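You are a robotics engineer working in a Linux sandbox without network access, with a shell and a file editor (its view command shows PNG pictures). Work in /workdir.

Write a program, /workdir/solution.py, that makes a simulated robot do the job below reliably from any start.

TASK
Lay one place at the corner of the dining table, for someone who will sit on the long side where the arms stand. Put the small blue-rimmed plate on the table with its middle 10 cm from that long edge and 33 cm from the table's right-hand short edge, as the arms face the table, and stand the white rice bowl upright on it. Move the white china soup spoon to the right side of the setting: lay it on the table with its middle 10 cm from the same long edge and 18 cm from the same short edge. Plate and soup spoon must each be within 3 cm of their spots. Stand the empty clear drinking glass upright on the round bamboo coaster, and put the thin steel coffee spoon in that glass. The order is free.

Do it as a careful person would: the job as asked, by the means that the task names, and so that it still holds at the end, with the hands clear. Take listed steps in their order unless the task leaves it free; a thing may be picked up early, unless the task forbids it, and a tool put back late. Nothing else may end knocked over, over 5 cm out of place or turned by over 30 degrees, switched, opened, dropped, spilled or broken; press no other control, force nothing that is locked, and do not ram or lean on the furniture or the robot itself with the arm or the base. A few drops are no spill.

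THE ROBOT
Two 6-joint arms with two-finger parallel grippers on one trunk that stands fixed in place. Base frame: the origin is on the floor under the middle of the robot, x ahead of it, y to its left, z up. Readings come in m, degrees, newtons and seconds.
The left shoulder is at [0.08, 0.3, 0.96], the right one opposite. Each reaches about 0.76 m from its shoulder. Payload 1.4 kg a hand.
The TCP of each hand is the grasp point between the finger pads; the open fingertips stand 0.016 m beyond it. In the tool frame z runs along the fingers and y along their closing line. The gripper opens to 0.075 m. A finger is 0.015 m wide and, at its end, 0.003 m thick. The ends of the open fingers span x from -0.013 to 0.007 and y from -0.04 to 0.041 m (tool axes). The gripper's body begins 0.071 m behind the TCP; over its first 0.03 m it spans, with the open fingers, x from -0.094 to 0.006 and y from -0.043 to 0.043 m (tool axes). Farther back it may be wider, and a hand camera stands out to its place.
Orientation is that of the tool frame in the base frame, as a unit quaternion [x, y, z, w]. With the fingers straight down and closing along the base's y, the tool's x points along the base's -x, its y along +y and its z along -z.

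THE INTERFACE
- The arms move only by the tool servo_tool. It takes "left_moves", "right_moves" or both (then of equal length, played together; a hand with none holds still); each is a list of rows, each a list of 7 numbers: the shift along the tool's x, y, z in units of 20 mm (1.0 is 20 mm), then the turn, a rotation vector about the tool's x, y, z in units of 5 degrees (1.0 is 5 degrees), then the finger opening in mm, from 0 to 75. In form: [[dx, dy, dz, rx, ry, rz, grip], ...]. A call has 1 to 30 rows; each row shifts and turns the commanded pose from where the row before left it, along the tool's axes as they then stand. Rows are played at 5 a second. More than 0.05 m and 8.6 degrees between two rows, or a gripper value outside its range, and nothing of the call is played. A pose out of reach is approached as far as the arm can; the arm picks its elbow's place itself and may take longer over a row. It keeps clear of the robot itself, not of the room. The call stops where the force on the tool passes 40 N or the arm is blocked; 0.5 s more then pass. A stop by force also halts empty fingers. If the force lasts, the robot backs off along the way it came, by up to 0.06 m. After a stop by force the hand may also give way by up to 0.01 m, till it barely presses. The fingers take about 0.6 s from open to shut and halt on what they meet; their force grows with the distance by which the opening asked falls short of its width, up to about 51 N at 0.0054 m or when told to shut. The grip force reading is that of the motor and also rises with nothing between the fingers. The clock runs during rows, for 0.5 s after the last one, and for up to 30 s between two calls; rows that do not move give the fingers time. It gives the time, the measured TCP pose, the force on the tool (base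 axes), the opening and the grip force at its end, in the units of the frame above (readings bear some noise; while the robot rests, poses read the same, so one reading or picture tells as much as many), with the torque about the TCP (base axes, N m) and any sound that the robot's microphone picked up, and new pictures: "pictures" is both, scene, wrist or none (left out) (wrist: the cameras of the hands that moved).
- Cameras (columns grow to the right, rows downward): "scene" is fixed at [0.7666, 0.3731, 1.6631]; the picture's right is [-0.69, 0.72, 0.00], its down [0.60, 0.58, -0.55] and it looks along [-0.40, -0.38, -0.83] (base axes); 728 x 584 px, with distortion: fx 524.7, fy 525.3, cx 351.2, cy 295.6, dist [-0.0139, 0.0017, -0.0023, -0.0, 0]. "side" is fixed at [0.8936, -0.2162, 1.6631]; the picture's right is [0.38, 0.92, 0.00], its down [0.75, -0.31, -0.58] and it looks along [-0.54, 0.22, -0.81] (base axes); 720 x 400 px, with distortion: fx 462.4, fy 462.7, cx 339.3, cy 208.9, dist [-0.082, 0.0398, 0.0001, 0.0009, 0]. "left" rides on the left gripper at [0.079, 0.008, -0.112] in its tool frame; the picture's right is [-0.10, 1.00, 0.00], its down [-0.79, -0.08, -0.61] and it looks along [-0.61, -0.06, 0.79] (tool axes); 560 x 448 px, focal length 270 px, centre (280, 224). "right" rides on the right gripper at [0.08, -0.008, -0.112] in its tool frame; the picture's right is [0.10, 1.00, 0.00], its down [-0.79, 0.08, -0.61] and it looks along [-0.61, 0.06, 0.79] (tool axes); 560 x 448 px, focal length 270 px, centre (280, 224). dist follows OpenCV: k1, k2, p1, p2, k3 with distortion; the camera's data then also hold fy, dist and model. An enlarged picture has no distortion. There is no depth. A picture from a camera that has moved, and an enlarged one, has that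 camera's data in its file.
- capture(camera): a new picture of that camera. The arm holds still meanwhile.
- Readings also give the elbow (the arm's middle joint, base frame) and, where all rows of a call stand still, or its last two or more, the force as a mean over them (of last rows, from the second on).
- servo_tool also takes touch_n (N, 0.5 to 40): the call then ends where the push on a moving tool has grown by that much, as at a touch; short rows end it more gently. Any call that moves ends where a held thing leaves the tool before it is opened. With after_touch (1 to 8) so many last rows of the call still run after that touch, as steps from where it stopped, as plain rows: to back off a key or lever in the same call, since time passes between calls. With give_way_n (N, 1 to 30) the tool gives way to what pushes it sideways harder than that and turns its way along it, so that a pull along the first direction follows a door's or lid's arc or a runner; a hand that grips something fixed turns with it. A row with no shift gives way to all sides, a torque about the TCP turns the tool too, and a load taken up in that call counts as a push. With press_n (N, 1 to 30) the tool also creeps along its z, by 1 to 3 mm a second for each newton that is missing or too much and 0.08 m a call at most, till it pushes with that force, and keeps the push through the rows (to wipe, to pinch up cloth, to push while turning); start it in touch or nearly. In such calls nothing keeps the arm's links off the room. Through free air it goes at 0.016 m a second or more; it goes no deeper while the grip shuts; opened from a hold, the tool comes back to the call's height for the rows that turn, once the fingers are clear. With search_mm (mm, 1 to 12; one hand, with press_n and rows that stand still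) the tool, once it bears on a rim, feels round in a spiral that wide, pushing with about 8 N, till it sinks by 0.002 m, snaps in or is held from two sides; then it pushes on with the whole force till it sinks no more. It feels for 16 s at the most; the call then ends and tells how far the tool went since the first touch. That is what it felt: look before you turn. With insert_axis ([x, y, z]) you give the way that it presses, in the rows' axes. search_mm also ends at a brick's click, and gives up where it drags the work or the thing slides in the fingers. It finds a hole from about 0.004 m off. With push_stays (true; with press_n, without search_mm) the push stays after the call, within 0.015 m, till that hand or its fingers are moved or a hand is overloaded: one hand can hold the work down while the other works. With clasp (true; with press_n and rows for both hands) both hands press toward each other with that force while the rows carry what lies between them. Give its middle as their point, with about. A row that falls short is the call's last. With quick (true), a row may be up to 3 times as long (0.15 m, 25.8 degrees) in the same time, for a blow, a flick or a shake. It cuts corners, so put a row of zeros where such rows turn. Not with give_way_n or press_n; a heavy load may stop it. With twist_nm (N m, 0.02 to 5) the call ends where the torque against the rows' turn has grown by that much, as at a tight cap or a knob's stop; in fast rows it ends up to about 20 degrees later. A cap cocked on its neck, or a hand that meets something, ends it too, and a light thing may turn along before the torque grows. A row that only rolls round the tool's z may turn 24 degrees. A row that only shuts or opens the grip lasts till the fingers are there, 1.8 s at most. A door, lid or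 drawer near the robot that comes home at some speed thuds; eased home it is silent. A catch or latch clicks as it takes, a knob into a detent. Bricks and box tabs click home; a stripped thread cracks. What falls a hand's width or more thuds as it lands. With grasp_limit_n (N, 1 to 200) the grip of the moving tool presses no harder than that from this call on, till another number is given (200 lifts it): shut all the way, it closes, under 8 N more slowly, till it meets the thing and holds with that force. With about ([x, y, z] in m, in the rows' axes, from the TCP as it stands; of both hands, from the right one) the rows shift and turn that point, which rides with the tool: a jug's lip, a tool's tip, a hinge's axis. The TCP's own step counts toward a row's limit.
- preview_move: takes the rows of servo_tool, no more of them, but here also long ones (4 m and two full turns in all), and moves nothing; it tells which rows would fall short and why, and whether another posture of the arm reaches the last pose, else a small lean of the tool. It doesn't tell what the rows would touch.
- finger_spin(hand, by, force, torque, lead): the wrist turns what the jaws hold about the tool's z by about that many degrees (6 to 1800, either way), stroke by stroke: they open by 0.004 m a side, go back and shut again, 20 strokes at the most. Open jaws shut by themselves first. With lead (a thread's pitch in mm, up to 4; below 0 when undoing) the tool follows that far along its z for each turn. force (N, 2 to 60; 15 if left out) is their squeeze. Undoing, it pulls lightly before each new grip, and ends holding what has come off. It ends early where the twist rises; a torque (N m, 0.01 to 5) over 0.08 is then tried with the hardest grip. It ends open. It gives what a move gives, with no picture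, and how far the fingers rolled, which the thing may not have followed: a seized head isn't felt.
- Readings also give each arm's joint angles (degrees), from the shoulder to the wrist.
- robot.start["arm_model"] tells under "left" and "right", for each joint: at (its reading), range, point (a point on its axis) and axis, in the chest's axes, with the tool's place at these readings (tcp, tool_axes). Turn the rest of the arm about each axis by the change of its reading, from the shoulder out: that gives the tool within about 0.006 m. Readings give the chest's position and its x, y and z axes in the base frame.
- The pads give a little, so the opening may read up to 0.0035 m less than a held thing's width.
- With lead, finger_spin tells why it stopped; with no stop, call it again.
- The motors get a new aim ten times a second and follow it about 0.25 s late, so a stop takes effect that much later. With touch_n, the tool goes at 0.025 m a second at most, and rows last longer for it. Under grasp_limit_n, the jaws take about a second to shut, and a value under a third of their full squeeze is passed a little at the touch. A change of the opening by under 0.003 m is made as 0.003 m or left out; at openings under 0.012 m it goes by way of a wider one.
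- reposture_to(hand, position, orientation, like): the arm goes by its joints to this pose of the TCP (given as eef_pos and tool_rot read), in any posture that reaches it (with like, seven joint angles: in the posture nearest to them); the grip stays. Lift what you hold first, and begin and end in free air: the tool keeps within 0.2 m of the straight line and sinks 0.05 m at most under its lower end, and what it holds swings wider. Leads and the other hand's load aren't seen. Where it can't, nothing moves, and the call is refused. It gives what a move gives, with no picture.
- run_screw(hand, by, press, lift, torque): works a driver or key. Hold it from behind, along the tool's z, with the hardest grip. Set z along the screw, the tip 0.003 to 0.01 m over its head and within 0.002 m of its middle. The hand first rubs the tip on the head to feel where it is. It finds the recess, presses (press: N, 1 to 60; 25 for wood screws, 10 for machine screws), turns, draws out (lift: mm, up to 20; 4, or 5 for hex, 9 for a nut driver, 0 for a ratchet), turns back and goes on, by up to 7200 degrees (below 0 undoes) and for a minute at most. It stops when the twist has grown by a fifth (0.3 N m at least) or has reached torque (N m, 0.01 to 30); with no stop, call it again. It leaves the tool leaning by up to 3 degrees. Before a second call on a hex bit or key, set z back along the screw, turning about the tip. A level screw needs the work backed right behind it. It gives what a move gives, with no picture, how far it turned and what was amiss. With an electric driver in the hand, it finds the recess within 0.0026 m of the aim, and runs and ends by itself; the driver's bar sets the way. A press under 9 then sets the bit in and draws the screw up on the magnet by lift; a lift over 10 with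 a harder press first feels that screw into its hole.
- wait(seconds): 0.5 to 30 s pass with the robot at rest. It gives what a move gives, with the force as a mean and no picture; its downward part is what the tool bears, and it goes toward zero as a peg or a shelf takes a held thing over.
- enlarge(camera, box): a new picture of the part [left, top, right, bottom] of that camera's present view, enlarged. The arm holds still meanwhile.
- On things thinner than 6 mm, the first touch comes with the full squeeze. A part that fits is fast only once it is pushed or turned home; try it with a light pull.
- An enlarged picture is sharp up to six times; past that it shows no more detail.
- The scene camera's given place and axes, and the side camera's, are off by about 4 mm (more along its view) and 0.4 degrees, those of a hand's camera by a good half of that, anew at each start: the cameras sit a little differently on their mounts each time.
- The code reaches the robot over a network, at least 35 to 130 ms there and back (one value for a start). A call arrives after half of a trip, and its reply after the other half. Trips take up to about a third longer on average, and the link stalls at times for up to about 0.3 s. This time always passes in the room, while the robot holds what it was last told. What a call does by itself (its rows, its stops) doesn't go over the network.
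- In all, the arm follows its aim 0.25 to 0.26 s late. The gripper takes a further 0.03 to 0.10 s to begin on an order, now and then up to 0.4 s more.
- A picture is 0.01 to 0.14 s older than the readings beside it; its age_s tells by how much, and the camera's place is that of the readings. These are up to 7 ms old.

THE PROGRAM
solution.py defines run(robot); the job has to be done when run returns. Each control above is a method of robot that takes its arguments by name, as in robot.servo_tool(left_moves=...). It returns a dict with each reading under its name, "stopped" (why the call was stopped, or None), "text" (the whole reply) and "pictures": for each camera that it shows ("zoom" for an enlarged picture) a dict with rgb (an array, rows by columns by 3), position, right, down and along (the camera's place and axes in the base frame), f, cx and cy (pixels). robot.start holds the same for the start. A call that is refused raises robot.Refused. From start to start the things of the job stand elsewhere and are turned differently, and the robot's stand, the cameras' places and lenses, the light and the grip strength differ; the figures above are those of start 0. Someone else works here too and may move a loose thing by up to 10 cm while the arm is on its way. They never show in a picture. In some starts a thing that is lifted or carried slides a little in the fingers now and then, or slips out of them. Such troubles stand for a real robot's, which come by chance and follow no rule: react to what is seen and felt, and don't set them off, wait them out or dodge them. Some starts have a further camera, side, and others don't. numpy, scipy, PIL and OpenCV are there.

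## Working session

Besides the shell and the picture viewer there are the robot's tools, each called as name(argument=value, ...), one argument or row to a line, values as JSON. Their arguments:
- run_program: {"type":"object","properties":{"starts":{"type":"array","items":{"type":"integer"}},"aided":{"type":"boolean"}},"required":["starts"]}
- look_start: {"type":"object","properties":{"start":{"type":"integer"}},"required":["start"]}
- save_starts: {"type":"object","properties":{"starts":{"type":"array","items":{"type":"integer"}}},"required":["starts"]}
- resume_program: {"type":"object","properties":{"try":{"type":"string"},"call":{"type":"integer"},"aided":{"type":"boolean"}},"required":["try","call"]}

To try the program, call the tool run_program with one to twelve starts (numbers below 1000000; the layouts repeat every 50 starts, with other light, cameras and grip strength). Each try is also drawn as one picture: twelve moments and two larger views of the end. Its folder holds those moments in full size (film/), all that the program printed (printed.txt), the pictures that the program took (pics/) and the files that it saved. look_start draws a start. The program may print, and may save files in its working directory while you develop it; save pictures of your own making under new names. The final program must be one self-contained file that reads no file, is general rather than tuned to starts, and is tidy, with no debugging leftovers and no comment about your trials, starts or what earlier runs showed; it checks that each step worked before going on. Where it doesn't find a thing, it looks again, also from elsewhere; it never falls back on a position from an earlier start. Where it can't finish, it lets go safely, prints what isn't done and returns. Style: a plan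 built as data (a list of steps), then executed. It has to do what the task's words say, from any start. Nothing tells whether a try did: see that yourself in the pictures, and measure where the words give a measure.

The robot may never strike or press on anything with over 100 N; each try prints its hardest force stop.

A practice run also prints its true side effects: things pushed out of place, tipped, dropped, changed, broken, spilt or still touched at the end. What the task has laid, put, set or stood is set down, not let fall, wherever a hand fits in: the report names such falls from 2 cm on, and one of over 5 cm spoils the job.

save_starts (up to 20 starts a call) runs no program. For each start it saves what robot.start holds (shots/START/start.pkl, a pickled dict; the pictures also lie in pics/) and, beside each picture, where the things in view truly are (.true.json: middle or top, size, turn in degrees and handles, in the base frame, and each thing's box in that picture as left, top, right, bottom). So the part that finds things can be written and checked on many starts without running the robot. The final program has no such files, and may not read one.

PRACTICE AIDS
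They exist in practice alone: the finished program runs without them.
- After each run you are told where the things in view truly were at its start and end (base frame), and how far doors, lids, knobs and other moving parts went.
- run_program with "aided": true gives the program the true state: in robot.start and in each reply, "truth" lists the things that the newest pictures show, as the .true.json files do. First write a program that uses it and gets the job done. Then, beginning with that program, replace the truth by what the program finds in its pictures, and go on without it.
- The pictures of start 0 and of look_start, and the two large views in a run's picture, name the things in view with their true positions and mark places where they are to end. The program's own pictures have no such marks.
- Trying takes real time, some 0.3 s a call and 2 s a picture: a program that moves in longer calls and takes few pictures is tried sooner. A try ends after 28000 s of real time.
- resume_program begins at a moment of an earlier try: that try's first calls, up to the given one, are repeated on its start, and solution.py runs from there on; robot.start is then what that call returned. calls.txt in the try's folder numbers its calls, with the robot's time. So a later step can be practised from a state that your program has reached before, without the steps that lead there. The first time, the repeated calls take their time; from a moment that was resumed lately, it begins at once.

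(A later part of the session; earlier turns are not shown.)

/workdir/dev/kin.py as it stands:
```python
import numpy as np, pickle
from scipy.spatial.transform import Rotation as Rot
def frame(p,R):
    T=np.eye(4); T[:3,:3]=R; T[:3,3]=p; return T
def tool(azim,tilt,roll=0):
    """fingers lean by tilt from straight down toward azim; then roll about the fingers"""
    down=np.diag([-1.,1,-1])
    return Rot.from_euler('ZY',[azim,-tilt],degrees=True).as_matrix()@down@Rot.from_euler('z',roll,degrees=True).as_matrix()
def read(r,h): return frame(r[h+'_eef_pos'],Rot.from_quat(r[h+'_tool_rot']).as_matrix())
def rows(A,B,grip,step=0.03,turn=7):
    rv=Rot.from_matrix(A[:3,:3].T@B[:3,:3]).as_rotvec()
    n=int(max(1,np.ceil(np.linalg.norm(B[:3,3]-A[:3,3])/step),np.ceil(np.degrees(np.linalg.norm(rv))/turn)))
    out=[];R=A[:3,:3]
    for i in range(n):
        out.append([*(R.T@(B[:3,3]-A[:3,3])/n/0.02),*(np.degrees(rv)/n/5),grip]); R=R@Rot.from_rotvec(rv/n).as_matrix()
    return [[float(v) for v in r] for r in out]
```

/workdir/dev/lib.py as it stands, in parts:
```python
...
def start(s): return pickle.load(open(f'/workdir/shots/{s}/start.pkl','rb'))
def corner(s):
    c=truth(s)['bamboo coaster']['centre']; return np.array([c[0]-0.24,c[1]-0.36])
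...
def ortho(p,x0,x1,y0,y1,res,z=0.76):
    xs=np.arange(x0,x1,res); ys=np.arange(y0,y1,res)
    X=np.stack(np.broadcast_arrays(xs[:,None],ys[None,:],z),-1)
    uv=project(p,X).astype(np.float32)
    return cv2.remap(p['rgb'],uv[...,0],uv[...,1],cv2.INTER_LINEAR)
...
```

View /workdir/view/z.png

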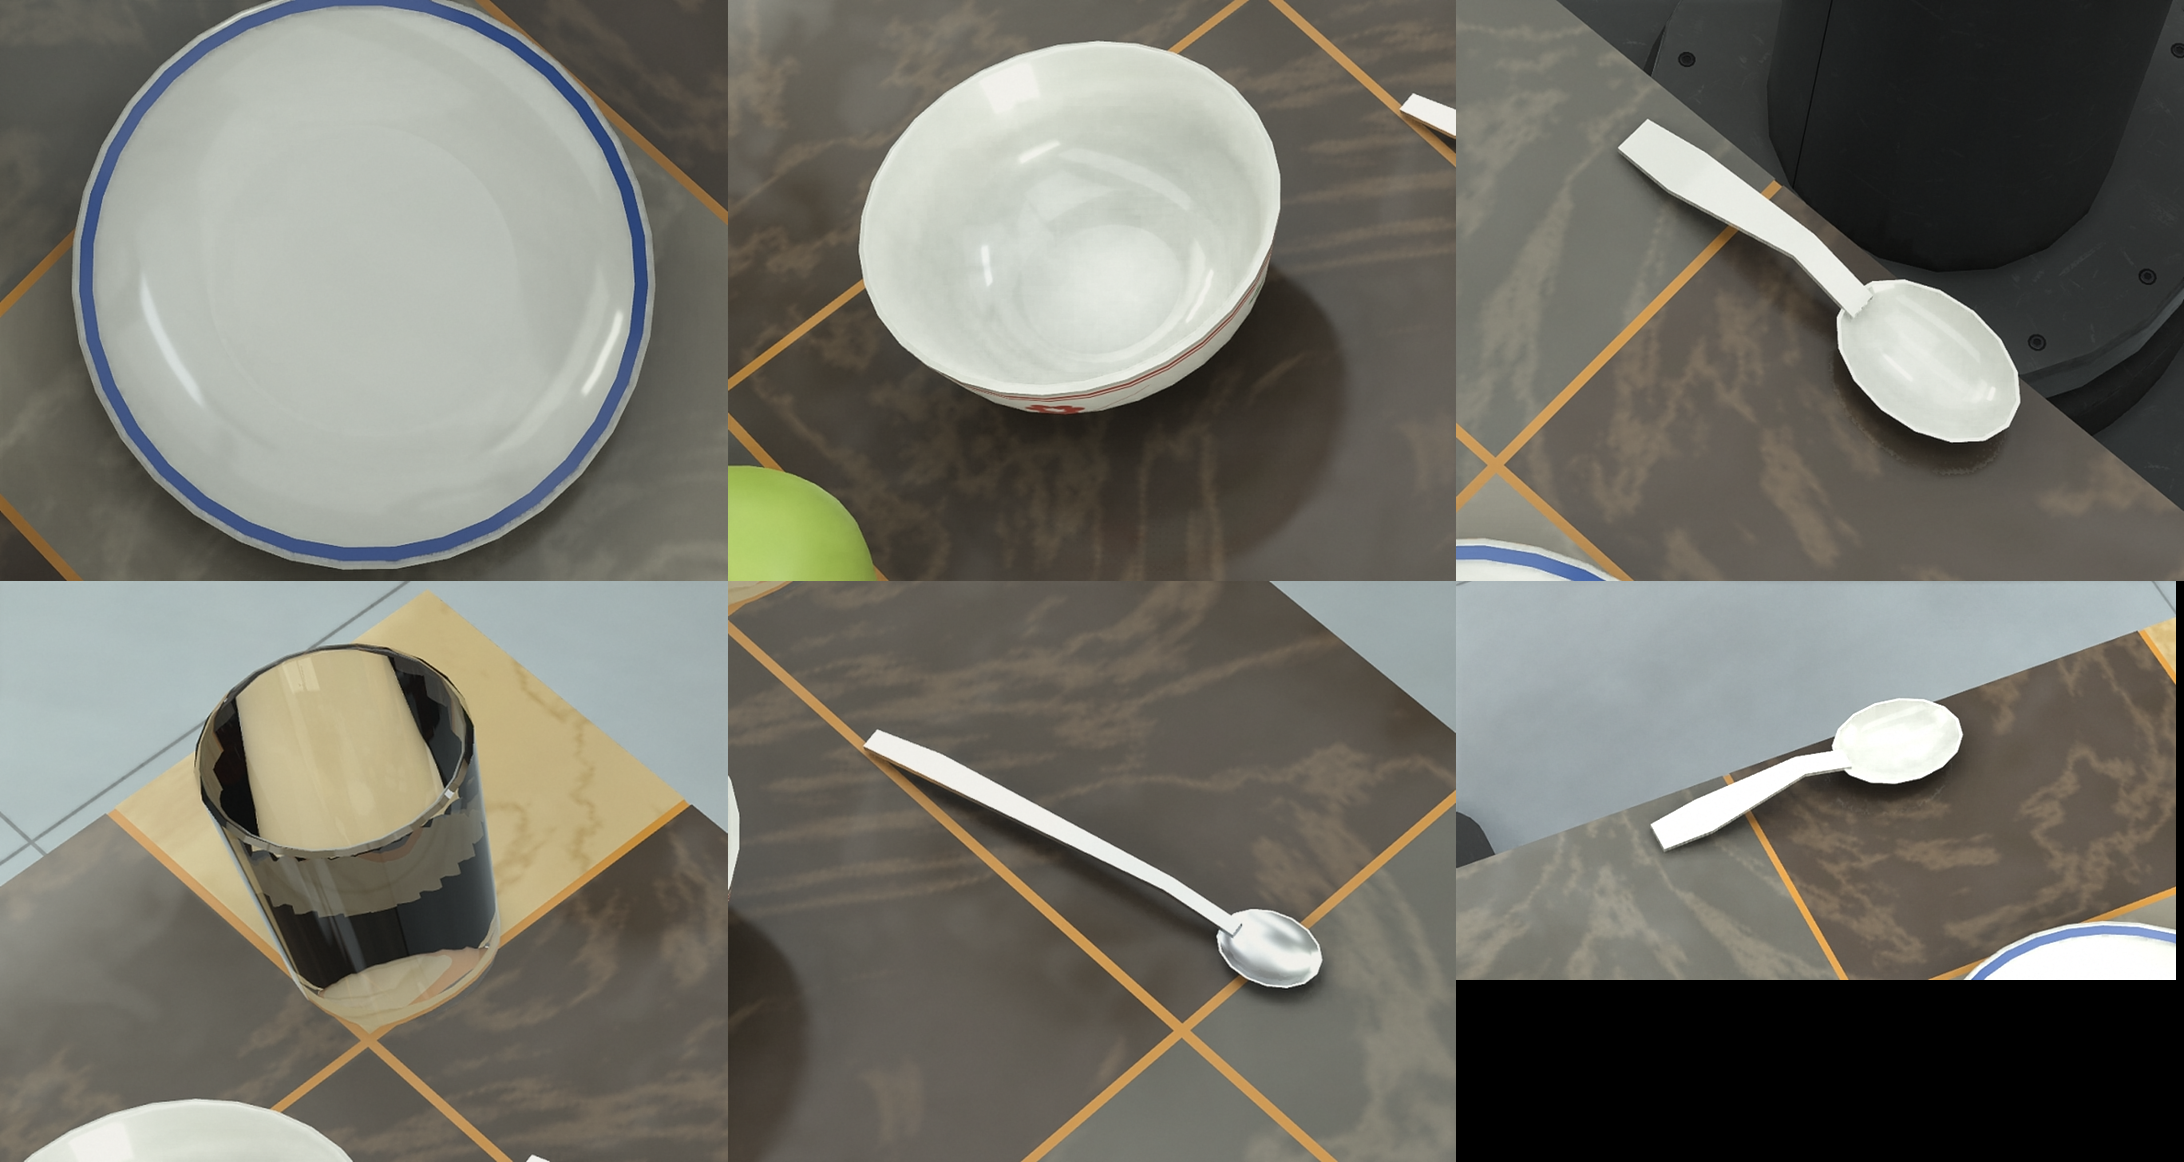

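View /workdir/view/w.png

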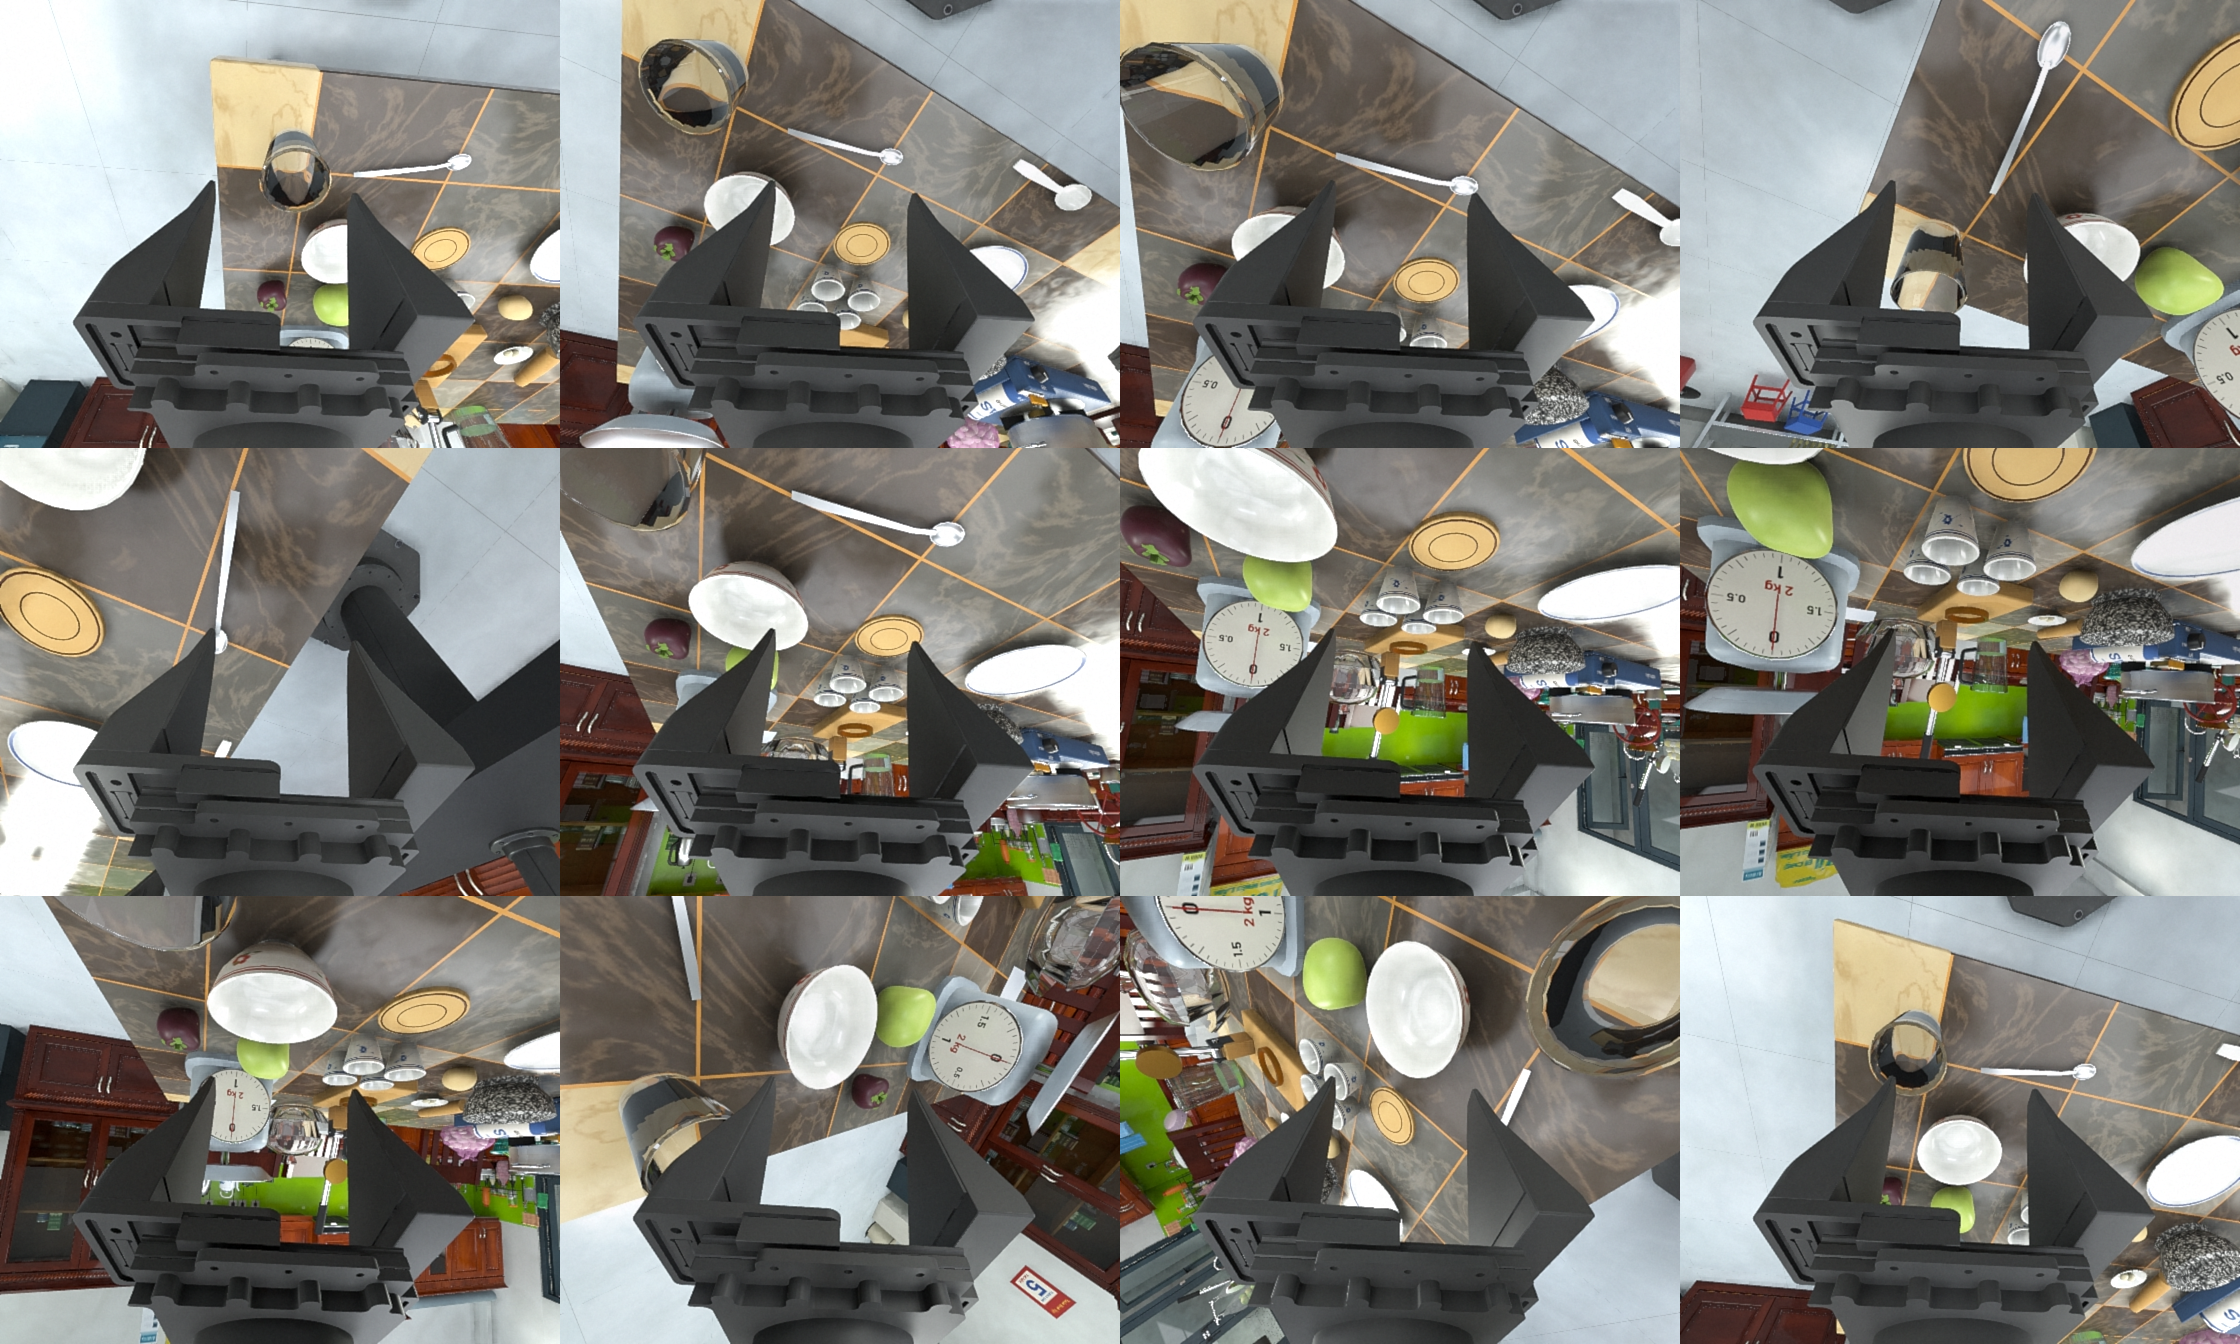

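```bash
cd /workdir; cat > dev/gridfit0.py <<'E'
import sys; sys.path.insert(0,'/workdir/dev')
from lib import *
# grout line places relative to the true corner, averaged over fixed cameras
PX=[];PY=[];EX=[];EY=[]
for s in range(40):
    d=start(s); c=corner(s)
    for cam in('scene','side'):
        o=ortho(d['pictures'][cam],c[0]-0.04,c[0]+0.56,c[1]-0.04,c[1]+0.96,0.001).astype(np.float32)
        ok=o.sum(-1)>0
        g=o[...,0]-o[...,1]
        def prof(g,ok,ax):
            a=np.where(ok,g,np.nan); return np.nanmedian(a,ax)
        px=prof(g[:,200:720],ok[:,200:720],1); py=prof(g[50:340],ok[50:340],0)
        def peak(p,i):
            w=np.nan_to_num(p[i-14:i+15]-np.nanmedian(p[i-14:i+15]))
            if w.max()<8: return np.nan
            w=np.maximum(w-w.max()*.5,0); return (w*np.arange(i-14,i+15)).sum()/w.sum()-40
        PX.append([peak(px,i) for i in(160,355,550)]); PY.append([peak(py,i) for i in (160,355,550,745,940)])
print(np.nanmean(PX,0),np.nanstd(PX,0),np.nanmean(PY,0),np.nanstd(PY,0),np.nanmean(np.diff(PX),0),np.nanmean(np.diff(PY),0),np.nanstd(np.diff(PY),0))
E
python3 -W ignore dev/gridfit0.py
```

```text
[119.87782683 314.75635964 509.04772951] [4.42553479 4.01879047 4.8470797 ] [120.07413365 314.81671074 511.85576603 706.69284722 901.30060645] [5.60931336 5.52767337 5.96664204 5.18702138 5.58556072] [194.99690378 194.57927662] [195.09722863 195.74090194 196.04626233 194.65003178] [1.2377664  1.11636733 0.95772518 1.66552539]
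```

```bash
cd /workdir; cat > dev/reg0.py <<'E'
import sys; sys.path.insert(0,'/workdir/dev')
from lib import *
from kin import *
from scipy.optimize import least_squares
from scipy.ndimage import map_coordinates
def campose(p):
    R=np.array([p['right'],p['down'],p['along']],float).T; u,_,v=np.linalg.svd(R); return frame(p['position'],u@v)
def proj(p,T,X):
    c=(X-T[:3,3])@T[:3,:3]; z=np.maximum(c[...,2],1e-3)
    return np.stack([c[...,0]/z*p['f']+p['cx']-.5,c[...,1]/z*p['f']+p['cy']-.5],-1),c[...,2]
def gridpts(c):
    P=[];D=[]
    for i in range(3):
        y=np.arange(0.006,1.1,0.006); P.append(np.c_[np.full_like(y,.12+.195*i),y]); D.append(np.tile([0,1.],(len(y),1)))
    for j in range(6):
        x=np.arange(0.006,0.6,0.006); P.append(np.c_[x,np.full_like(x,.12+.195*j)]); D.append(np.tile([1.,0],(len(x),1)))
    P=np.vstack(P)+c; D=np.vstack(D)
    return np.c_[P,np.full(len(P),.76)],np.c_[D,np.zeros(len(D))]
def ridge(rgb):
    f=cv2.GaussianBlur(rgb.astype(np.float32),(0,0),0.8); g=f[...,0]-f[...,1]*.7-f[...,2]*.3
    return g-cv2.morphologyEx(g,cv2.MORPH_OPEN,cv2.getStructuringElement(cv2.MORPH_ELLIPSE,(15,15)))
def moved(T,x): return frame(T[:3,3]+x[:3],Rot.from_rotvec(x[3:]).as_matrix()@T[:3,:3])
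def register(p,c,T0=None):
    T0=campose(p) if T0 is None else T0
    X,D=gridpts(c); r=ridge(p['rgb']); h,w=r.shape
    uv,z=proj(p,T0,X); k=(z>0.03)&(uv[:,0]>-30)&(uv[:,0]<w+30)&(uv[:,1]>-30)&(uv[:,1]<h+30)&(np.linalg.norm(X-T0[:3,3],axis=1)<0.55)
    X,D=X[k],D[k]
    b=cv2.GaussianBlur(np.clip(r-8,0,20),(0,0),3)
    a=np.radians(np.arange(-8,8.1,1.0)); RV=np.stack(np.meshgrid(a,a,a),-1).reshape(-1,3)
    Rs=Rot.from_rotvec(RV).as_matrix()
    piv=T0[:3,3]+T0[:3,2]*0.137
    Xs=X[::2]
    cc=np.einsum('nj,kjl->knl',Xs-piv,Rs@T0[:3,:3])+(piv-T0[:3,3])@T0[:3,:3]
    zz=np.maximum(cc[...,2],1e-3)
    u=(cc[...,0]/zz*p['f']+p['cx']).astype(int); v=(cc[...,1]/zz*p['f']+p['cy']).astype(int)
    ok=(u>=0)&(u<w)&(v>=0)&(v<h)
    wt=1/np.linalg.norm(Xs-T0[:3,3],axis=1)
    sc=(b[np.clip(v,0,h-1),np.clip(u,0,w-1)]*ok*wt).sum(1)
    i=sc.argmax(); x=np.r_[Rs[i]@(T0[:3,3]-piv)+piv-T0[:3,3],RV[i]]
    for span in(12,8,4,3):
        T=moved(T0,x); uv,z=proj(p,T,X); t=proj(p,T,X+D*1e-3)[0]-uv; t/=np.linalg.norm(t,axis=1,keepdims=True); n=np.c_[-t[:,1],t[:,0]]
        s=np.arange(-span-4,span+4.1,.5)
        q=uv[:,None]+s[None,:,None]*n[:,None]
        pr=map_coordinates(r,[q[...,1],q[...,0]],order=1,cval=-1)
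        j=np.where(np.abs(s)<=span,pr,-2).argmax(1); pk=pr[np.arange(len(j)),j]
        W=np.maximum(pr-pk[:,None]*.5,0)*(np.abs(s[None]-s[j][:,None])<=6); off=(W*s).sum(1)/np.maximum(W.sum(1),1e-6)
        g=(pk>16)&(pr.min(1)>=0)
        tgt=(uv+off[:,None]*n)[g]
        def res(x): return np.r_[((proj(p,moved(T0,x),X[g])[0]-tgt)*n[g]).sum(1),x[:3]/0.03,x[3:]/0.15]
        sol=least_squares(res,x,loss='cauchy',f_scale=max(0.4,span/8),x_scale=[.01]*3+[.03]*3); x=sol.x
    e=res(x)[:-6]; inl=np.abs(e)<1
    cov=np.linalg.inv(sol.jac.T@sol.jac)*0.25*4
    return moved(T0,x),inl.sum(),len(e),np.sqrt(np.diag(cov)),X[g][inl],(tgt[inl],n[g][inl])
def draw(p,T,c):
    im=p['rgb'].copy(); X,_=gridpts(c); uv,z=proj(p,T,X)
    for q in uv[z>0.03]:
        if abs(q).max()<2000: cv2.circle(im,(int(q[0]+.5),int(q[1]+.5)),0,(0,0,255),-1)
    return im
def toolerr(p,T,M):
    Tt=T@np.linalg.inv(campose(p))@M
    return (Tt[:3,3]-M[:3,3])*1e3,Rot.from_matrix(Tt[:3,:3]@M[:3,:3].T).as_rotvec(degrees=True),Tt
if __name__=='__main__':
    np.set_printoptions(precision=1,suppress=True,linewidth=200)
    L=pickle.load(open('/workdir/runs/003_start0/log.pkl','rb')); c=corner(0); out=[]
    for k,B,r in L:
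        if k in('left','right') and r['pictures']:
            p=r['pictures'][k]; T,ni,n,sd,X,_=register(p,c); dp,dr,Tt=toolerr(p,T,read(r,k))
            print(k,np.array(r[k+'_joint angles']),dp,dr,ni,n,sd[:3]*1e3,np.degrees(sd[3:]))
    for s in range(12):
        d=start(s)
        for k in('left','right'):
            p=d['pictures'][k]; T,ni,n,sd,X,_=register(p,corner(s)); dp,dr,Tt=toolerr(p,T,read(d,k))
            print(s,k,dp,dr,ni,n,sd[:3]*1e3,np.degrees(sd[3:]))
E
time python3 dev/reg0.py
```

```text
right [-0.1 25.8  0.  73.6 81.3 90.2 -0.1] [ 0.9 -3.6  0.5] [ 0.5  0.2 -0.7] 166 177 [1.3 1.3 1.3] [0.2 0.2 0.1]
right [15.4 33.5  0.  60.4 85.3 90.1  0.5] [ 1.  -4.3  0.3] [ 0.3  0.4 -0.7] 197 211 [1.  0.9 1. ] [0.1 0.2 0.1]
right [22.5 37.7  0.  53.9 87.6 90.   0.3] [ 1.7 -4.4 -0.3] [ 0.2  0.4 -0.7] 248 262 [0.8 0.9 0.7] [0.1 0.1 0.1]
right [22.5 37.8  0.  72.  69.5 90.   0.3] [ 2.1 -4.9 -0.3] [ 0.2  0.5 -0.7] 215 234 [0.5 0.6 0.5] [0.1 0.1 0.1]
right [18.6 35.8  0.  76.9 67.7 90.1 40.6] [ 0.1 -3.9 -0.4] [ 0.1  0.5 -0.4] 147 159 [0.7 0.8 0.6] [0.1 0.2 0.1]
right [16.2 28.9  0.  87.7 63.7 89.9 83.1] [-1.3 -4.3 -0.1] [ 0.3  0.6 -0.4] 127 139 [0.6 1.4 1.1] [0.3 0.2 0.1]
right [22.4 37.2  0.  73.3 69.1 90.   0.4] [ 2.2 -5.4 -0.1] [ 0.2  0.5 -0.8] 210 228 [0.5 0.6 0.5] [0.1 0.1 0.1]
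right [ 28.8  28.8   0.   87.8  63.7  90.1 -82.9] [ 2.2 -3.  -1.1] [ 0.1  0.7 -0.7] 94 96 [1.2 0.7 0.8] [0.2 0.2 0.1]
right [22.8 36.8  0.  73.7 68.7 90.  -0.3] [ 1.7 -3.6 -0.3] [ 0.1  0.5 -0.4] 211 231 [0.5 0.6 0.5] [0.1 0.1 0.1]
right [20.1 21.9  0.  94.  39.6 90.  -0.4] [-0.  -3.9 -1.7] [ 0.2  0.8 -0.2] 245 257 [0.4 0.5 0.5] [0.1 0.1 0.1]
right [ 22.9  20.    0.  104.9  10.2  90.4   0.2] [ 1.1 -7.3 -2.9] [ 0.1  1.  -0.1] 193 204 [0.5 0.6 0.8] [0.1 0.1 0.1]
right [24.5 31.9  0.  88.9  8.5 91.6  1.2] [ 2.1 -7.4 -3.7] [-0.1  1.1 -0. ] 174 185 [0.5 0.7 0.8] [0.1 0.1 0.1]
right [ 11.7  11.6   0.  116.2   7.   89.8  -0.5] [-0.5 -3.7 -2.9] [0.3 0.8 0. ] 167 184 [0.6 0.9 0.7] [0.1 0.1 0.1]
right [  3.9   9.4   0.  126.3   0.1  84.1  83.5] [-2.4 -2.  -4. ] [ 0.3  0.9 -0. ] 141 147 [0.6 1.3 1.6] [0.2 0.2 0.1]
right [ 11.3  10.5   0.  116.9   7.1  89.1  -0.2] [-0.4 -5.2 -2.5] [ 0.4  0.7 -0.2] 164 179 [0.6 0.9 0.8] [0.1 0.1 0.1]
right [ 19.    8.9   0.  127.   -0.6  94.7 -84.8] [ 1.1 -3.2 -2.2] [ 0.3  1.  -0. ] 206 222 [0.7 0.6 1. ] [0.1 0.1 0.1]
right [ 11.8  10.5   0.  116.8   7.3  89.7  -1.1] [-0.7 -3.4 -2.6] [0.3 0.8 0.1] 164 176 [0.6 0.9 0.8] [0.1 0.1 0.1]
right [ 9.  35.7  0.  60.8 87.6 89.5  0.3] [ 1.6 -2.1  0.5] [ 0.5  0.2 -0.4] 211 222 [1.  0.8 1. ] [0.1 0.2 0.1]
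right [ 8.9 20.8  0.  82.5 66.8 89.6  0.7] [-0.  -2.9 -0.5] [ 0.5  0.5 -0.3] 204 221 [0.9 0.7 0.9] [0.1 0.2 0.1]
left [ 0.  25.6  0.  74.3 80.8 90.  -0.3] [-0.4 -2.6  0.3] [ 0.5 -1.8  2.3] 297 304 [0.7 0.6 0.5] [0.1 0.1 0. ]
left [15.3 33.3  0.  61.  85.  89.9  0.2] [-1.8 -2.8  0.1] [ 0.  -1.9  2.5] 313 325 [0.6 0.6 0.5] [0.1 0.1 0. ]
left [22.5 37.6  0.  54.5 87.3 89.9  0. ] [-2.2 -3.3 -0.5] [-0.1 -1.8  2.5] 293 304 [0.7 0.9 0.5] [0.1 0.1 0.1]
left [22.5 37.   0.  73.2 69.1 89.9  0.1] [-1.4 -3.2  0.1] [-0.1 -1.8  2.5] 265 281 [0.4 0.4 0.3] [0.1 0.1 0. ]
left [ 26.6  35.6   0.   77.3  67.7  89.9 -40.4] [-2.3 -1.9  0.2] [-0.1 -1.8  2.7] 169 174 [0.6 0.6 1. ] [0.1 0.1 0.1]
left [ 28.8  28.7   0.   88.1  63.7  90.  -83. ] [-2.1 -0.8  0.4] [-0.2 -1.8  2.7] 91 91 [ 2.5  4.  10.9] [1.6 0.3 0.2]
left [22.8 37.   0.  73.5 68.9 89.9 -0.4] [-2.1 -4.2  0.1] [-0.1 -1.8  2.2] 259 275 [0.4 0.4 0.3] [0.1 0.1 0. ]
left [16.3 29.   0.  87.4 64.2 89.9 83. ] [ 0.8 -2.8  0.2] [ 0.1 -1.9  2.2] 201 205 [0.5 0.5 0.9] [0.1 0.1 0.1]
left [22.5 37.   0.  73.5 69.  90.1  0.4] [-1.4 -2.7  0.3] [-0.1 -1.8  2.6] 260 277 [0.4 0.4 0.3] [0.1 0.1 0. ]
left [20.1 21.6  0.  94.4 39.3 89.8 -0.6] [-2.8 -3.9  2.5] [-1.  -1.2  2.2] 251 259 [0.4 0.5 0.5] [0.1 0.1 0.1]
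left [ 22.9  19.8   0.  104.7  10.7  90.2   0.2] [-3.9 -1.6  3.3] [-1.8 -0.9  2. ] 147 167 [0.8 1.2 0.7] [0.1 0.1 0.2]
left [24.3 32.   0.  89.2  8.7 91.3  1. ] [-4.1 -1.6  3. ] [-1.9 -0.8  1.8] 113 132 [0.8 1.2 1.1] [0.1 0.2 0.2]
left [ 11.6  11.4   0.  115.8   7.3  89.3  -0.7] [-3.2 -3.3  4.2] [-1.7 -1.2  1.8] 117 128 [2.  1.9 1.3] [0.2 0.3 0.3]
left [ 18.9   8.8   0.  127.1  -0.3  94.3 -84.9] [-4.3  0.2  4.1] [-1.9 -1.2  2.1] 150 159 [0.6 1.1 1.1] [0.2 0.2 0.1]
left [ 11.7  10.3   0.  117.    7.   89.4  -1.1] [-3.5 -3.5  4.6] [-1.7 -1.3  1.7] 122 131 [1.1 1.5 0.9] [0.1 0.2 0.2]
left [  3.7   9.3   0.  126.4  -0.1  83.7  83.4] [-1.5 -1.5  6.2] [-1.4 -1.2  1.7] 194 204 [0.4 0.7 0.6] [0.1 0.1 0.1]
left [ 11.3  10.5   0.  116.8   7.4  88.9  -0.7] [-3.3 -1.3  4.4] [-1.8 -1.2  2. ] 125 133 [1.3 1.5 0.9] [0.1 0.2 0.2]
left [ 8.8 35.5  0.  61.2 87.6 89.3  0. ] [-0.5 -3.9 -0.3] [ 0.4 -1.9  2.2] 321 331 [0.5 0.5 0.3] [0.1 0.1 0. ]
left [ 8.7 20.9  0.  81.9 67.4 89.3  0.2] [-1.3 -3.8  1.4] [-0.2 -1.5  2.4] 321 333 [0.5 0.5 0.5] [0.1 0.1 0. ]
0 left [ 0.2 -2.2  0.9] [ 0.3 -1.7  2.4] 258 261 [0.4 0.5 0.3] [0.1 0.1 0.1]
0 right [ 1.  -3.5  0.6] [ 0.6  0.3 -0.7] 118 138 [1.1 0.8 1.1] [0.2 0.2 0.1]
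1 left [0.2 0.5 0.6] [-0.4 -1.8  1.6] 258 261 [0.5 0.5 0.4] [0.1 0.1 0.1]
1 right [-1.3 -1.   2.3] [ 2.3  1.4 -2.5] 158 165 [0.9 0.8 0.9] [0.2 0.2 0.1]
2 left [-3.1 -1.9  0.3] [-0.1 -2.7  1.2] 271 287 [0.4 0.4 0.5] [0.  0.1 0. ]
2 right [-1.5 -2.8  3.9] [-3.7  1.4  3.9] 94 102 [1.  0.8 1.5] [0.2 0.2 0.1]
3 left [ 1.4 -2.7 -1.1] [-1.8 -0.3  1.6] 247 256 [0.4 0.4 0.4] [0.  0.1 0. ]
3 right [-0.9 -1.6  0.1] [-1.5 -1.  -1.5] 84 93 [0.8 0.8 1.8] [0.1 0.2 0.1]
4 left [-1.6 -1.5  1.4] [ 0.8 -1.8  0.9] 268 271 [0.4 0.4 0.3] [0.1 0.1 0.1]
4 right [ 2.3 -2.2 -4.1] [-2.5  1.4  1. ] 152 162 [0.9 0.8 1. ] [0.2 0.2 0.1]
5 left [-3.  -3.5  2.9] [ 0.  -1.2 -2.3] 208 218 [0.6 0.5 0.6] [0.  0.1 0.1]
5 right [-4.9  1.   1.8] [-0.2 -2.   0. ] 132 140 [1.3 1.  1.4] [0.2 0.2 0.1]
6 left [ 1.3 -1.4 -2.1] [-1.  -2.5 -0.2] 248 260 [0.4 0.4 0.5] [0.  0.1 0. ]
6 right [ 0.1 -1.6 -0.3] [ 1.1 -3.3 -0.1] 121 138 [0.9 0.7 1.3] [0.1 0.2 0.1]
7 left [ 5.9 -1.1 -2.4] [ 0.1 -3.7  1.7] 247 261 [0.4 0.4 0.4] [0.  0.1 0. ]
7 right [1.6 0.1 3. ] [ 1.3 -1.7 -0.9] 80 84 [1.3 1.2 3. ] [0.1 0.3 0.2]
8 left [-1.5 -2.3  1.2] [1.6 1.3 0.4] 249 253 [0.5 0.5 0.3] [0.1 0.1 0.1]
8 right [ 1.3  0.2 -3.5] [ 2.   1.3 -0.6] 107 124 [0.9 0.9 1.1] [0.2 0.2 0.1]
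9 left [ 0.7 -0.8 -4.5] [-0.4 -2.8 -0.7] 178 186 [0.6 0.6 0.5] [0.1 0.1 0.1]
9 right [-5.3 -0.8  4.6] [-0.3 -2.   0.6] 60 64 [1.5 2.1 3.6] [0.3 0.3 0.3]
10 left [ 1.5 -3.   0.2] [ 1.6 -2.6 -2.6] 185 191 [0.7 0.6 0.6] [0.1 0.2 0.1]
10 right [-1.6 -1.3  0.1] [0.8 1.1 1.6] 105 113 [1.2 0.9 1.6] [0.1 0.2 0.1]
11 left [-1.  -2.8  0.4] [-0.3  4.8 -0.6] 166 187 [0.8 0.7 0.8] [0.1 0.2 0.1]
11 right [-3.3  1.5 -2.4] [ 1.6 -0.8  2.3] 96 105 [4.6 2.1 2.7] [0.5 0.4 0.4]
real	0m6.084s
user	0m5.822s
sys	0m0.398s
```

```bash
cd /workdir
python3 - <<'E'
import sys; sys.path.insert(0,'dev')
from reg0 import *
np.set_printoptions(precision=1,suppress=True,linewidth=200)
L=pickle.load(open('/workdir/runs/003_start0/log.pkl','rb')); S=L[0][2]
def fk(m,q):
    T=np.eye(4)
    for i in (0,1,3,4,5,6):
        a=np.array(m['axis'][i]); a=a/np.linalg.norm(a); R=Rot.from_rotvec(a*np.radians(q[i]-m['at'][i])).as_matrix(); p=np.array(m['point'][i])
        T=T@frame(p-R@p,R)
    return frame([0,0,.96],np.eye(3))@T@frame(m['tcp'],np.array(m['tool_axes']).T)
for k,B,r in L[7::2]:
    if k in('left','right'):
        F=fk(S['arm_model'][k],r[k+'_joint angles']); M=read(r,k)
        print(k,(F-M)[:3,3]*1e3,Rot.from_matrix(F[:3,:3]@M[:3,:3].T).as_rotvec(degrees=True), (np.linalg.inv(M)@campose(r['pictures'][k]))[:3,3]*1e3 if r['pictures'] else '')
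for s in range(5):
    d=start(s)
    for k in('left','right'):
        C=np.linalg.inv(read(d,k))@campose(d['pictures'][k]); print(k,C[:3,3]*1e3,Rot.from_matrix(C[:3,:3]).as_rotvec(degrees=True))
E
```

```text
right [-0.2  0.1 -0.1] [ 0.   0.1 -0. ] [  80.    -6.3 -112.6]
right [-0.2  0.4  0.2] [ 0.   0.  -0.1] [  79.2   -5.9 -112.6]
right [ 0.1 -0.1 -0.1] [-0.1 -0.   0. ] [  80.6   -6.4 -112.6]
right [-0.1  0.3 -0.3] [-0.  -0.   0.1] [  79.5   -6.1 -112.5]
right [0.3 0.3 0.4] [ 0.2 -0.1  0. ] [  79.5   -6.2 -112.6]
right [-0.2  0.2 -0.3] [-0.   0.1  0.1] [  79.    -6.  -112.3]
right [-0.1 -0.2 -0.1] [ 0. -0. -0.] [  79.2   -6.  -112.8]
right [ 0.   0.2 -0.2] [-0.1 -0.   0. ] [  79.3   -6.  -112.6]
right [ 0.1  0.4 -0.3] [ 0.  -0.   0.1] [  79.3   -6.  -112.6]
right [-0.3  0.  -0.5] [ 0.1  0.2 -0. ] [  79.7   -6.1 -112.9]
left [0.2 0.  0.1] [-0.  0.  0.] [  79.6    7.1 -111.5]
left [-0.3  0.  -0.1] [ 0.   0.1 -0. ] [  79.7    7.3 -111.4]
left [-0.3 -0.1 -0. ] [-0.  0. -0.] [  79.6    7.6 -111.3]
left [0.3 0.1 0.2] [ 0. -0. -0.] [  79.5    7.7 -111.6]
left [0.3 0.1 0.1] [ 0.1 -0.1  0. ] [  79.5    7.5 -111.1]
left [0.4 0.2 0.4] [ 0.  -0.1 -0. ] [  80.     7.6 -111.6]
left [-0.3  0.2 -0. ] [-0.  -0.1 -0. ] [  80.2    7.6 -111.6]
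left [-0.2 -0.  -0.1] [ 0.  -0.   0.1] [  80.4    7.4 -111.6]
left [ 0.2 -0.6  0.2] [ 0.   0.1 -0.1] [  79.7    7.4 -111.6]
left [-0.2 -0.   0.1] [-0.1  0.  -0.1] [  79.9    7.6 -111.2]
left [  79.6    7.7 -111.5] [-28.3 -31.4  91.8]
right [  80.1   -5.8 -112.5] [-30.4 -27.8  81.1]
left [  79.8    7.8 -111.5] [-28.5 -31.4  91.7]
right [  79.1   -6.  -112.7] [-30.5 -27.7  81.1]
left [  79.5    8.1 -111.4] [-28.4 -31.3  91.8]
right [  78.7   -6.5 -112.5] [-30.6 -27.7  81. ]
left [  79.5    7.9 -111.3] [-28.4 -31.3  91.9]
right [  78.3   -8.2 -112.6] [-30.5 -27.7  81.1]
left [  79.8    7.7 -111.6] [-28.4 -31.4  91.7]
right [  79.4   -6.2 -112.6] [-30.5 -27.8  81. ]
```

```bash
cd /workdir; cat dev/kin.py > solution.py; cat >> solution.py <<'E'
def run(robot):
    log=[('start',None,robot.start)]
    last=[robot.start]
    def go(h,p,R,grip=75,pic=False,n=1,**k):
        B=frame(p,R)
        for it in range(n):
            rs=rows(read(last[0],h),B,grip)+[[0]*6+[grip]]
            while rs:
                r=robot.servo_tool(**{h+'_moves':rs[:30]},**({'pictures':'wrist'} if pic and len(rs)<=30 and it==n-1 else {}),**k); rs=rs[30:]
            last[0]=r; M=read(r,h)
            print(h,'cmd',np.round(p,3),'err',np.round((M[:3,3]-B[:3,3])*1e3,1),np.round(Rot.from_matrix(M[:3,:3]@B[:3,:3].T).as_rotvec(degrees=True),1),r['stopped'],r[h+'_joint angles'],r[h+'_ft_force'],r['t'],[v for k,v in r.items() if 'reach' in k])
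        log.append((h,B,r)); return r
    def zoom(cam,c,size,tag):
        P=robot.start['pictures'][cam]
        c=np.array([P['right'],P['down'],P['along']])@(np.array(c)-P['position'])
        u,v=c[:2]/c[2]*P['f']+[P['cx'],P['cy']]; w=size/c[2]*P['f']
        try:
            r=robot.enlarge(camera=cam,box=[int(u-w),int(v-w*.8),int(u+w),int(v+w*.8)]); log.append(('zoom',tag,dict(r,state=last[0])))
        except robot.Refused as e: print('refused',e)
    go('left',[0.25,0.5,1.0],tool(45,20))
    go('right',[0.42,-0.25,0.98],tool(0,20))
    c=[0.5,-0.05,1.0]
    go('right',c,tool(30,80),pic=True)
    for g in(75,20,0):
        go('right',c,tool(30,80),g,pic=True); zoom('side',[0.43,-0.09,1.03],0.13,'grip')
    go('right',c,tool(30,80,-90),20,pic=True); zoom('side',[0.43,-0.09,1.03],0.15,'grip');zoom('scene',[0.43,-0.09,1.03],0.15,'grip')
    go('right',c,tool(30,80,-90),75,pic=True); zoom('side',[0.43,-0.09,1.03],0.15,'grip');zoom('scene',[0.43,-0.09,1.03],0.15,'grip')
    go('right',c,tool(30,80),75)
    go('right',[0.42,-0.15,0.95],tool(20,52),75)
    go('right',[0.49,-0.17,0.90],tool(0,52),75)
    go('right',[0.49,-0.17,0.805],tool(0,52),75,pic=True,n=4)
    r=robot.enlarge(camera='right',box=[150,90,410,298]); log.append(('zoom','bowl',dict(r,state=last[0])))
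    go('right',[0.49,-0.17,0.90],tool(0,52),75)
    go('right',[0.39,-0.283,0.92],tool(0,52),75)
    go('right',[0.37,-0.283,0.90],tool(0,52),75)
    go('right',[0.37,-0.283,0.805],tool(0,52),75,pic=True,n=4)
    r=robot.enlarge(camera='right',box=[150,120,410,328]); log.append(('zoom','glass',dict(r,state=last[0])))
    go('right',[0.37,-0.283,0.92],tool(0,52),75)
    go('left',[0.45,0.3,0.95],tool(-30,52))
    go('left',[0.47,0.285,0.785],tool(-35,52),pic=True,n=4)
    r=robot.enlarge(camera='left',box=[150,90,410,298]); log.append(('zoom','plate',dict(r,state=last[0])))
    go('left',[0.45,0.3,0.95],tool(-30,52))
    pickle.dump(log,open('log.pkl','wb'))
E
```

```text
(no output)
```

run_program(
  starts=[0],
)

```text
start 0: the program ran to its end; ended at 47 s after 39 calls; force stops 0; side effects: none; picture: runs/004_start0/film.png
truly, at the start (base frame, m): small plate middle [0.565, 0.199, 0.771], turned 179.0 degrees; dining table top [0.495, 0.62, 0.76], turned 0.0 degrees; child rice bowl middle [0.582, -0.2, 0.788], turned 0.0 degrees; china spoon middle [0.38, 0.159, 0.769], turned 90.0 degrees; juice glass middle [0.454, -0.283, 0.803], turned -63.0 degrees; bamboo coaster middle [0.6, -0.02, 0.763], turned 0.0 degrees; coffee spoon middle [0.461, -0.122, 0.765], turned 103.0 degrees; mangosteen middle [0.71, -0.29, 0.782], turned 0.0 degrees; guava middle [0.71, -0.18, 0.793], turned 0.0 degrees; filled dough ball middle [0.715, 0.17, 0.78], turned 0.0 degrees; stone mortar middle [0.75, 0.33, 0.796], turned 0.0 degrees; tea cup middle [0.685, -0.04, 0.783], turned 80.0 degrees; tea cup middle [0.685, 0.03, 0.783], turned 0.0 degrees; table gas stove knob middle [0.735, 0.548, 0.808], turned to 0.0 degrees (shut 0.0, open 150.0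); gas lock lever middle [0.766, 0.534, 0.853], turned to 90.0 degrees (shut 0.0, open 90.0)
truly, at the end (base frame, m): small plate middle [0.565, 0.199, 0.771], turned 179.0 degrees; dining table top [0.495, 0.62, 0.76], turned 0.0 degrees; child rice bowl middle [0.582, -0.2, 0.788], turned 0.0 degrees; china spoon middle [0.38, 0.159, 0.769], turned 90.0 degrees; juice glass middle [0.454, -0.283, 0.803], turned -63.0 degrees; bamboo coaster middle [0.6, -0.02, 0.763], turned 0.0 degrees; coffee spoon middle [0.461, -0.122, 0.765], turned 103.0 degrees; filled dough ball middle [0.715, 0.17, 0.78], turned 0.0 degrees; stone mortar middle [0.75, 0.33, 0.796], turned 0.0 degrees; mangosteen middle [0.71, -0.29, 0.782], turned 0.0 degrees; guava middle [0.71, -0.18, 0.793], turned 0.0 degrees; tea cup middle [0.685, 0.03, 0.783], turned 0.0 degrees; table gas stove knob middle [0.735, 0.548, 0.808], turned to 0.0 degrees (shut 0.0, open 150.0); gas lock lever middle [0.766, 0.534, 0.853], turned to 90.0 degrees (shut 0.0, open 90.0); tea cup middle [0.685, -0.04, 0.783], turned 80.0 degrees; tea cup middle [0.753, 0.03, 0.783], turned 40.0 degrees
truly, parts that move: table gas stove knob turns from 0 (shut) to 150 (open) degrees: 0 at the start, 0 to 0 on the way, 0 at the end; gas lock lever turns from 0 (shut) to 90 (open) degrees: 90 at the start, 90 to 90 on the way, 90 at the end; scale needle turns from 0 (shut) to 360 (open) degrees: 0.2 at the start, 0.2 to 0.2 on the way, 0.2 at the end; scale pan slides from -2 (shut) to 22 (open) mm: 0 at the start, 0 to 0 on the way, 0 at the end
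.6] [-0.1 -0.4 -0.3] None [21.6, 28.6, 0.0, 128.2, -27.1, 107.2, 13.7] [0.7, 1.1, 2.2] 22.9 []
right cmd [ 0.49  -0.17   0.805] err [-1.9 -1.3 -3.7] [0. 0. 0.] None [21.7, 28.6, 0.0, 129.8, -28.3, 107.0, 13.8] [1.0, 1.9, 1.0] 23.8 []
right cmd [ 0.49  -0.17   0.805] err [-3.1 -1.4 -4.7] [-0.2  0.6  0.1] None [21.7, 28.6, 0.0, 129.8, -27.7, 107.0, 13.8] [-1.4, -0.7, -1.2] 24.8 []
right cmd [ 0.49  -0.17   0.805] err [ 0.2 -0.4 -2. ] [0.  0.4 0. ] None [21.7, 28.5, 0.0, 128.9, -26.9, 106.8, 13.8] [-0.4, -0.8, -2.3] 25.9 []
right cmd [ 0.49 -0.17  0.9 ] err [ 1.1  0.5 -0.8] [-0.1  0.2 -0.1] None [21.8, 13.5, 0.0, 121.9, -5.0, 107.0, 13.8] [0.7, -0.6, -2.1] 27.5 []
right cmd [ 0.39  -0.283  0.92 ] err [2.4 1.7 7. ] [ 0.7 -1.5 -0.6] None [4.7, -18.3, 0.0, 146.7, -1.8, 93.9, 3.7] [2.7, 2.0, 0.9] 29.5 []
right cmd [ 0.37  -0.283  0.9  ] err [-3.4 -0.7 -1.9] [-0.3  0.6  0.1] None [4.6, -20.4, 0.0, 153.8, -4.7, 93.6, 2.6] [2.1, 0.7, 1.5] 30.7 []
right cmd [ 0.37  -0.283  0.805] err [ 2.7 -0.4  2.7] [ 0.  -0.5  0.3] None [4.5, 7.2, 0.0, 164.1, -43.7, 93.5, 2.7] [-0.7, 0.8, 4.0] 32.2 []
right cmd [ 0.37  -0.283  0.805] err [-1.   0.4 -1.8] [-0.   0.   0.4] None [4.7, 8.0, 0.0, 164.6, -44.4, 93.6, 2.7] [-0.2, 0.0, 2.4] 33.2 []
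right cmd [ 0.37  -0.283  0.805] err [-2.7 -0.4 -3.3] [0.1 0.7 0.1] None [4.6, 7.9, 0.0, 164.6, -43.7, 93.5, 2.9] [0.5, 0.5, -2.1] 34.1 []
right cmd [ 0.37  -0.283  0.805] err [-0.5 -1.   1.1] [ 0.   0.  -0.4] None [4.6, 7.0, 0.0, 164.4, -43.3, 93.9, 3.0] [0.0, 0.8, -1.8] 35.1 []
right cmd [ 0.37  -0.283  0.92 ] err [-0.3  0.  -4.4] [-0.   0.2 -0.3] None [4.8, -22.3, 0.0, 150.7, -0.1, 94.0, 3.1] [0.6, -1.0, -1.8] 36.7 []
left cmd [0.45 0.3  0.95] err [-5.4 -2.2  3. ] [0.1 0.5 0.4] None [-9.4, -2.5, 0.0, 124.7, 13.5, 60.4, -26.7] [-2.8, -0.1, -1.0] 39.9 []
left cmd [0.47  0.285 0.785] err [8.5 0.8 5.3] [ 0.  -0.8  0.2] None [-7.8, 28.8, 0.0, 132.3, -25.1, 57.6, -29.5] [0.9, 1.3, 3.6] 41.8 []
left cmd [0.47  0.285 0.785] err [ 2.4 -0.9  1.2] [-0.2 -0.4 -0.5] None [-7.8, 28.9, 0.0, 133.4, -25.7, 57.1, -30.0] [0.8, 0.3, 1.1] 42.8 []
left cmd [0.47  0.285 0.785] err [ 0.  -0.5 -1. ] [-0.2  0.  -0.5] None [-7.9, 28.9, 0.0, 133.8, -25.7, 57.2, -30.0] [0.7, -0.2, 0.6] 43.8 []
left cmd [0.47  0.285 0.785] err [-1.6  0.5 -2.3] [ 0.2  0.1 -0. ] None [-7.9, 28.8, 0.0, 134.2, -26.0, 57.7, -29.9] [1.6, 1.5, -0.2] 44.7 []
left cmd [0.45 0.3  0.95] err [-2.8 -1.5 -5.5] [-0.2  0.7 -0.2] None [-9.7, -0.8, 0.0, 125.0, 12.2, 59.6, -27.3] [-1.2, -0.1, -2.3] 46.8 []
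```

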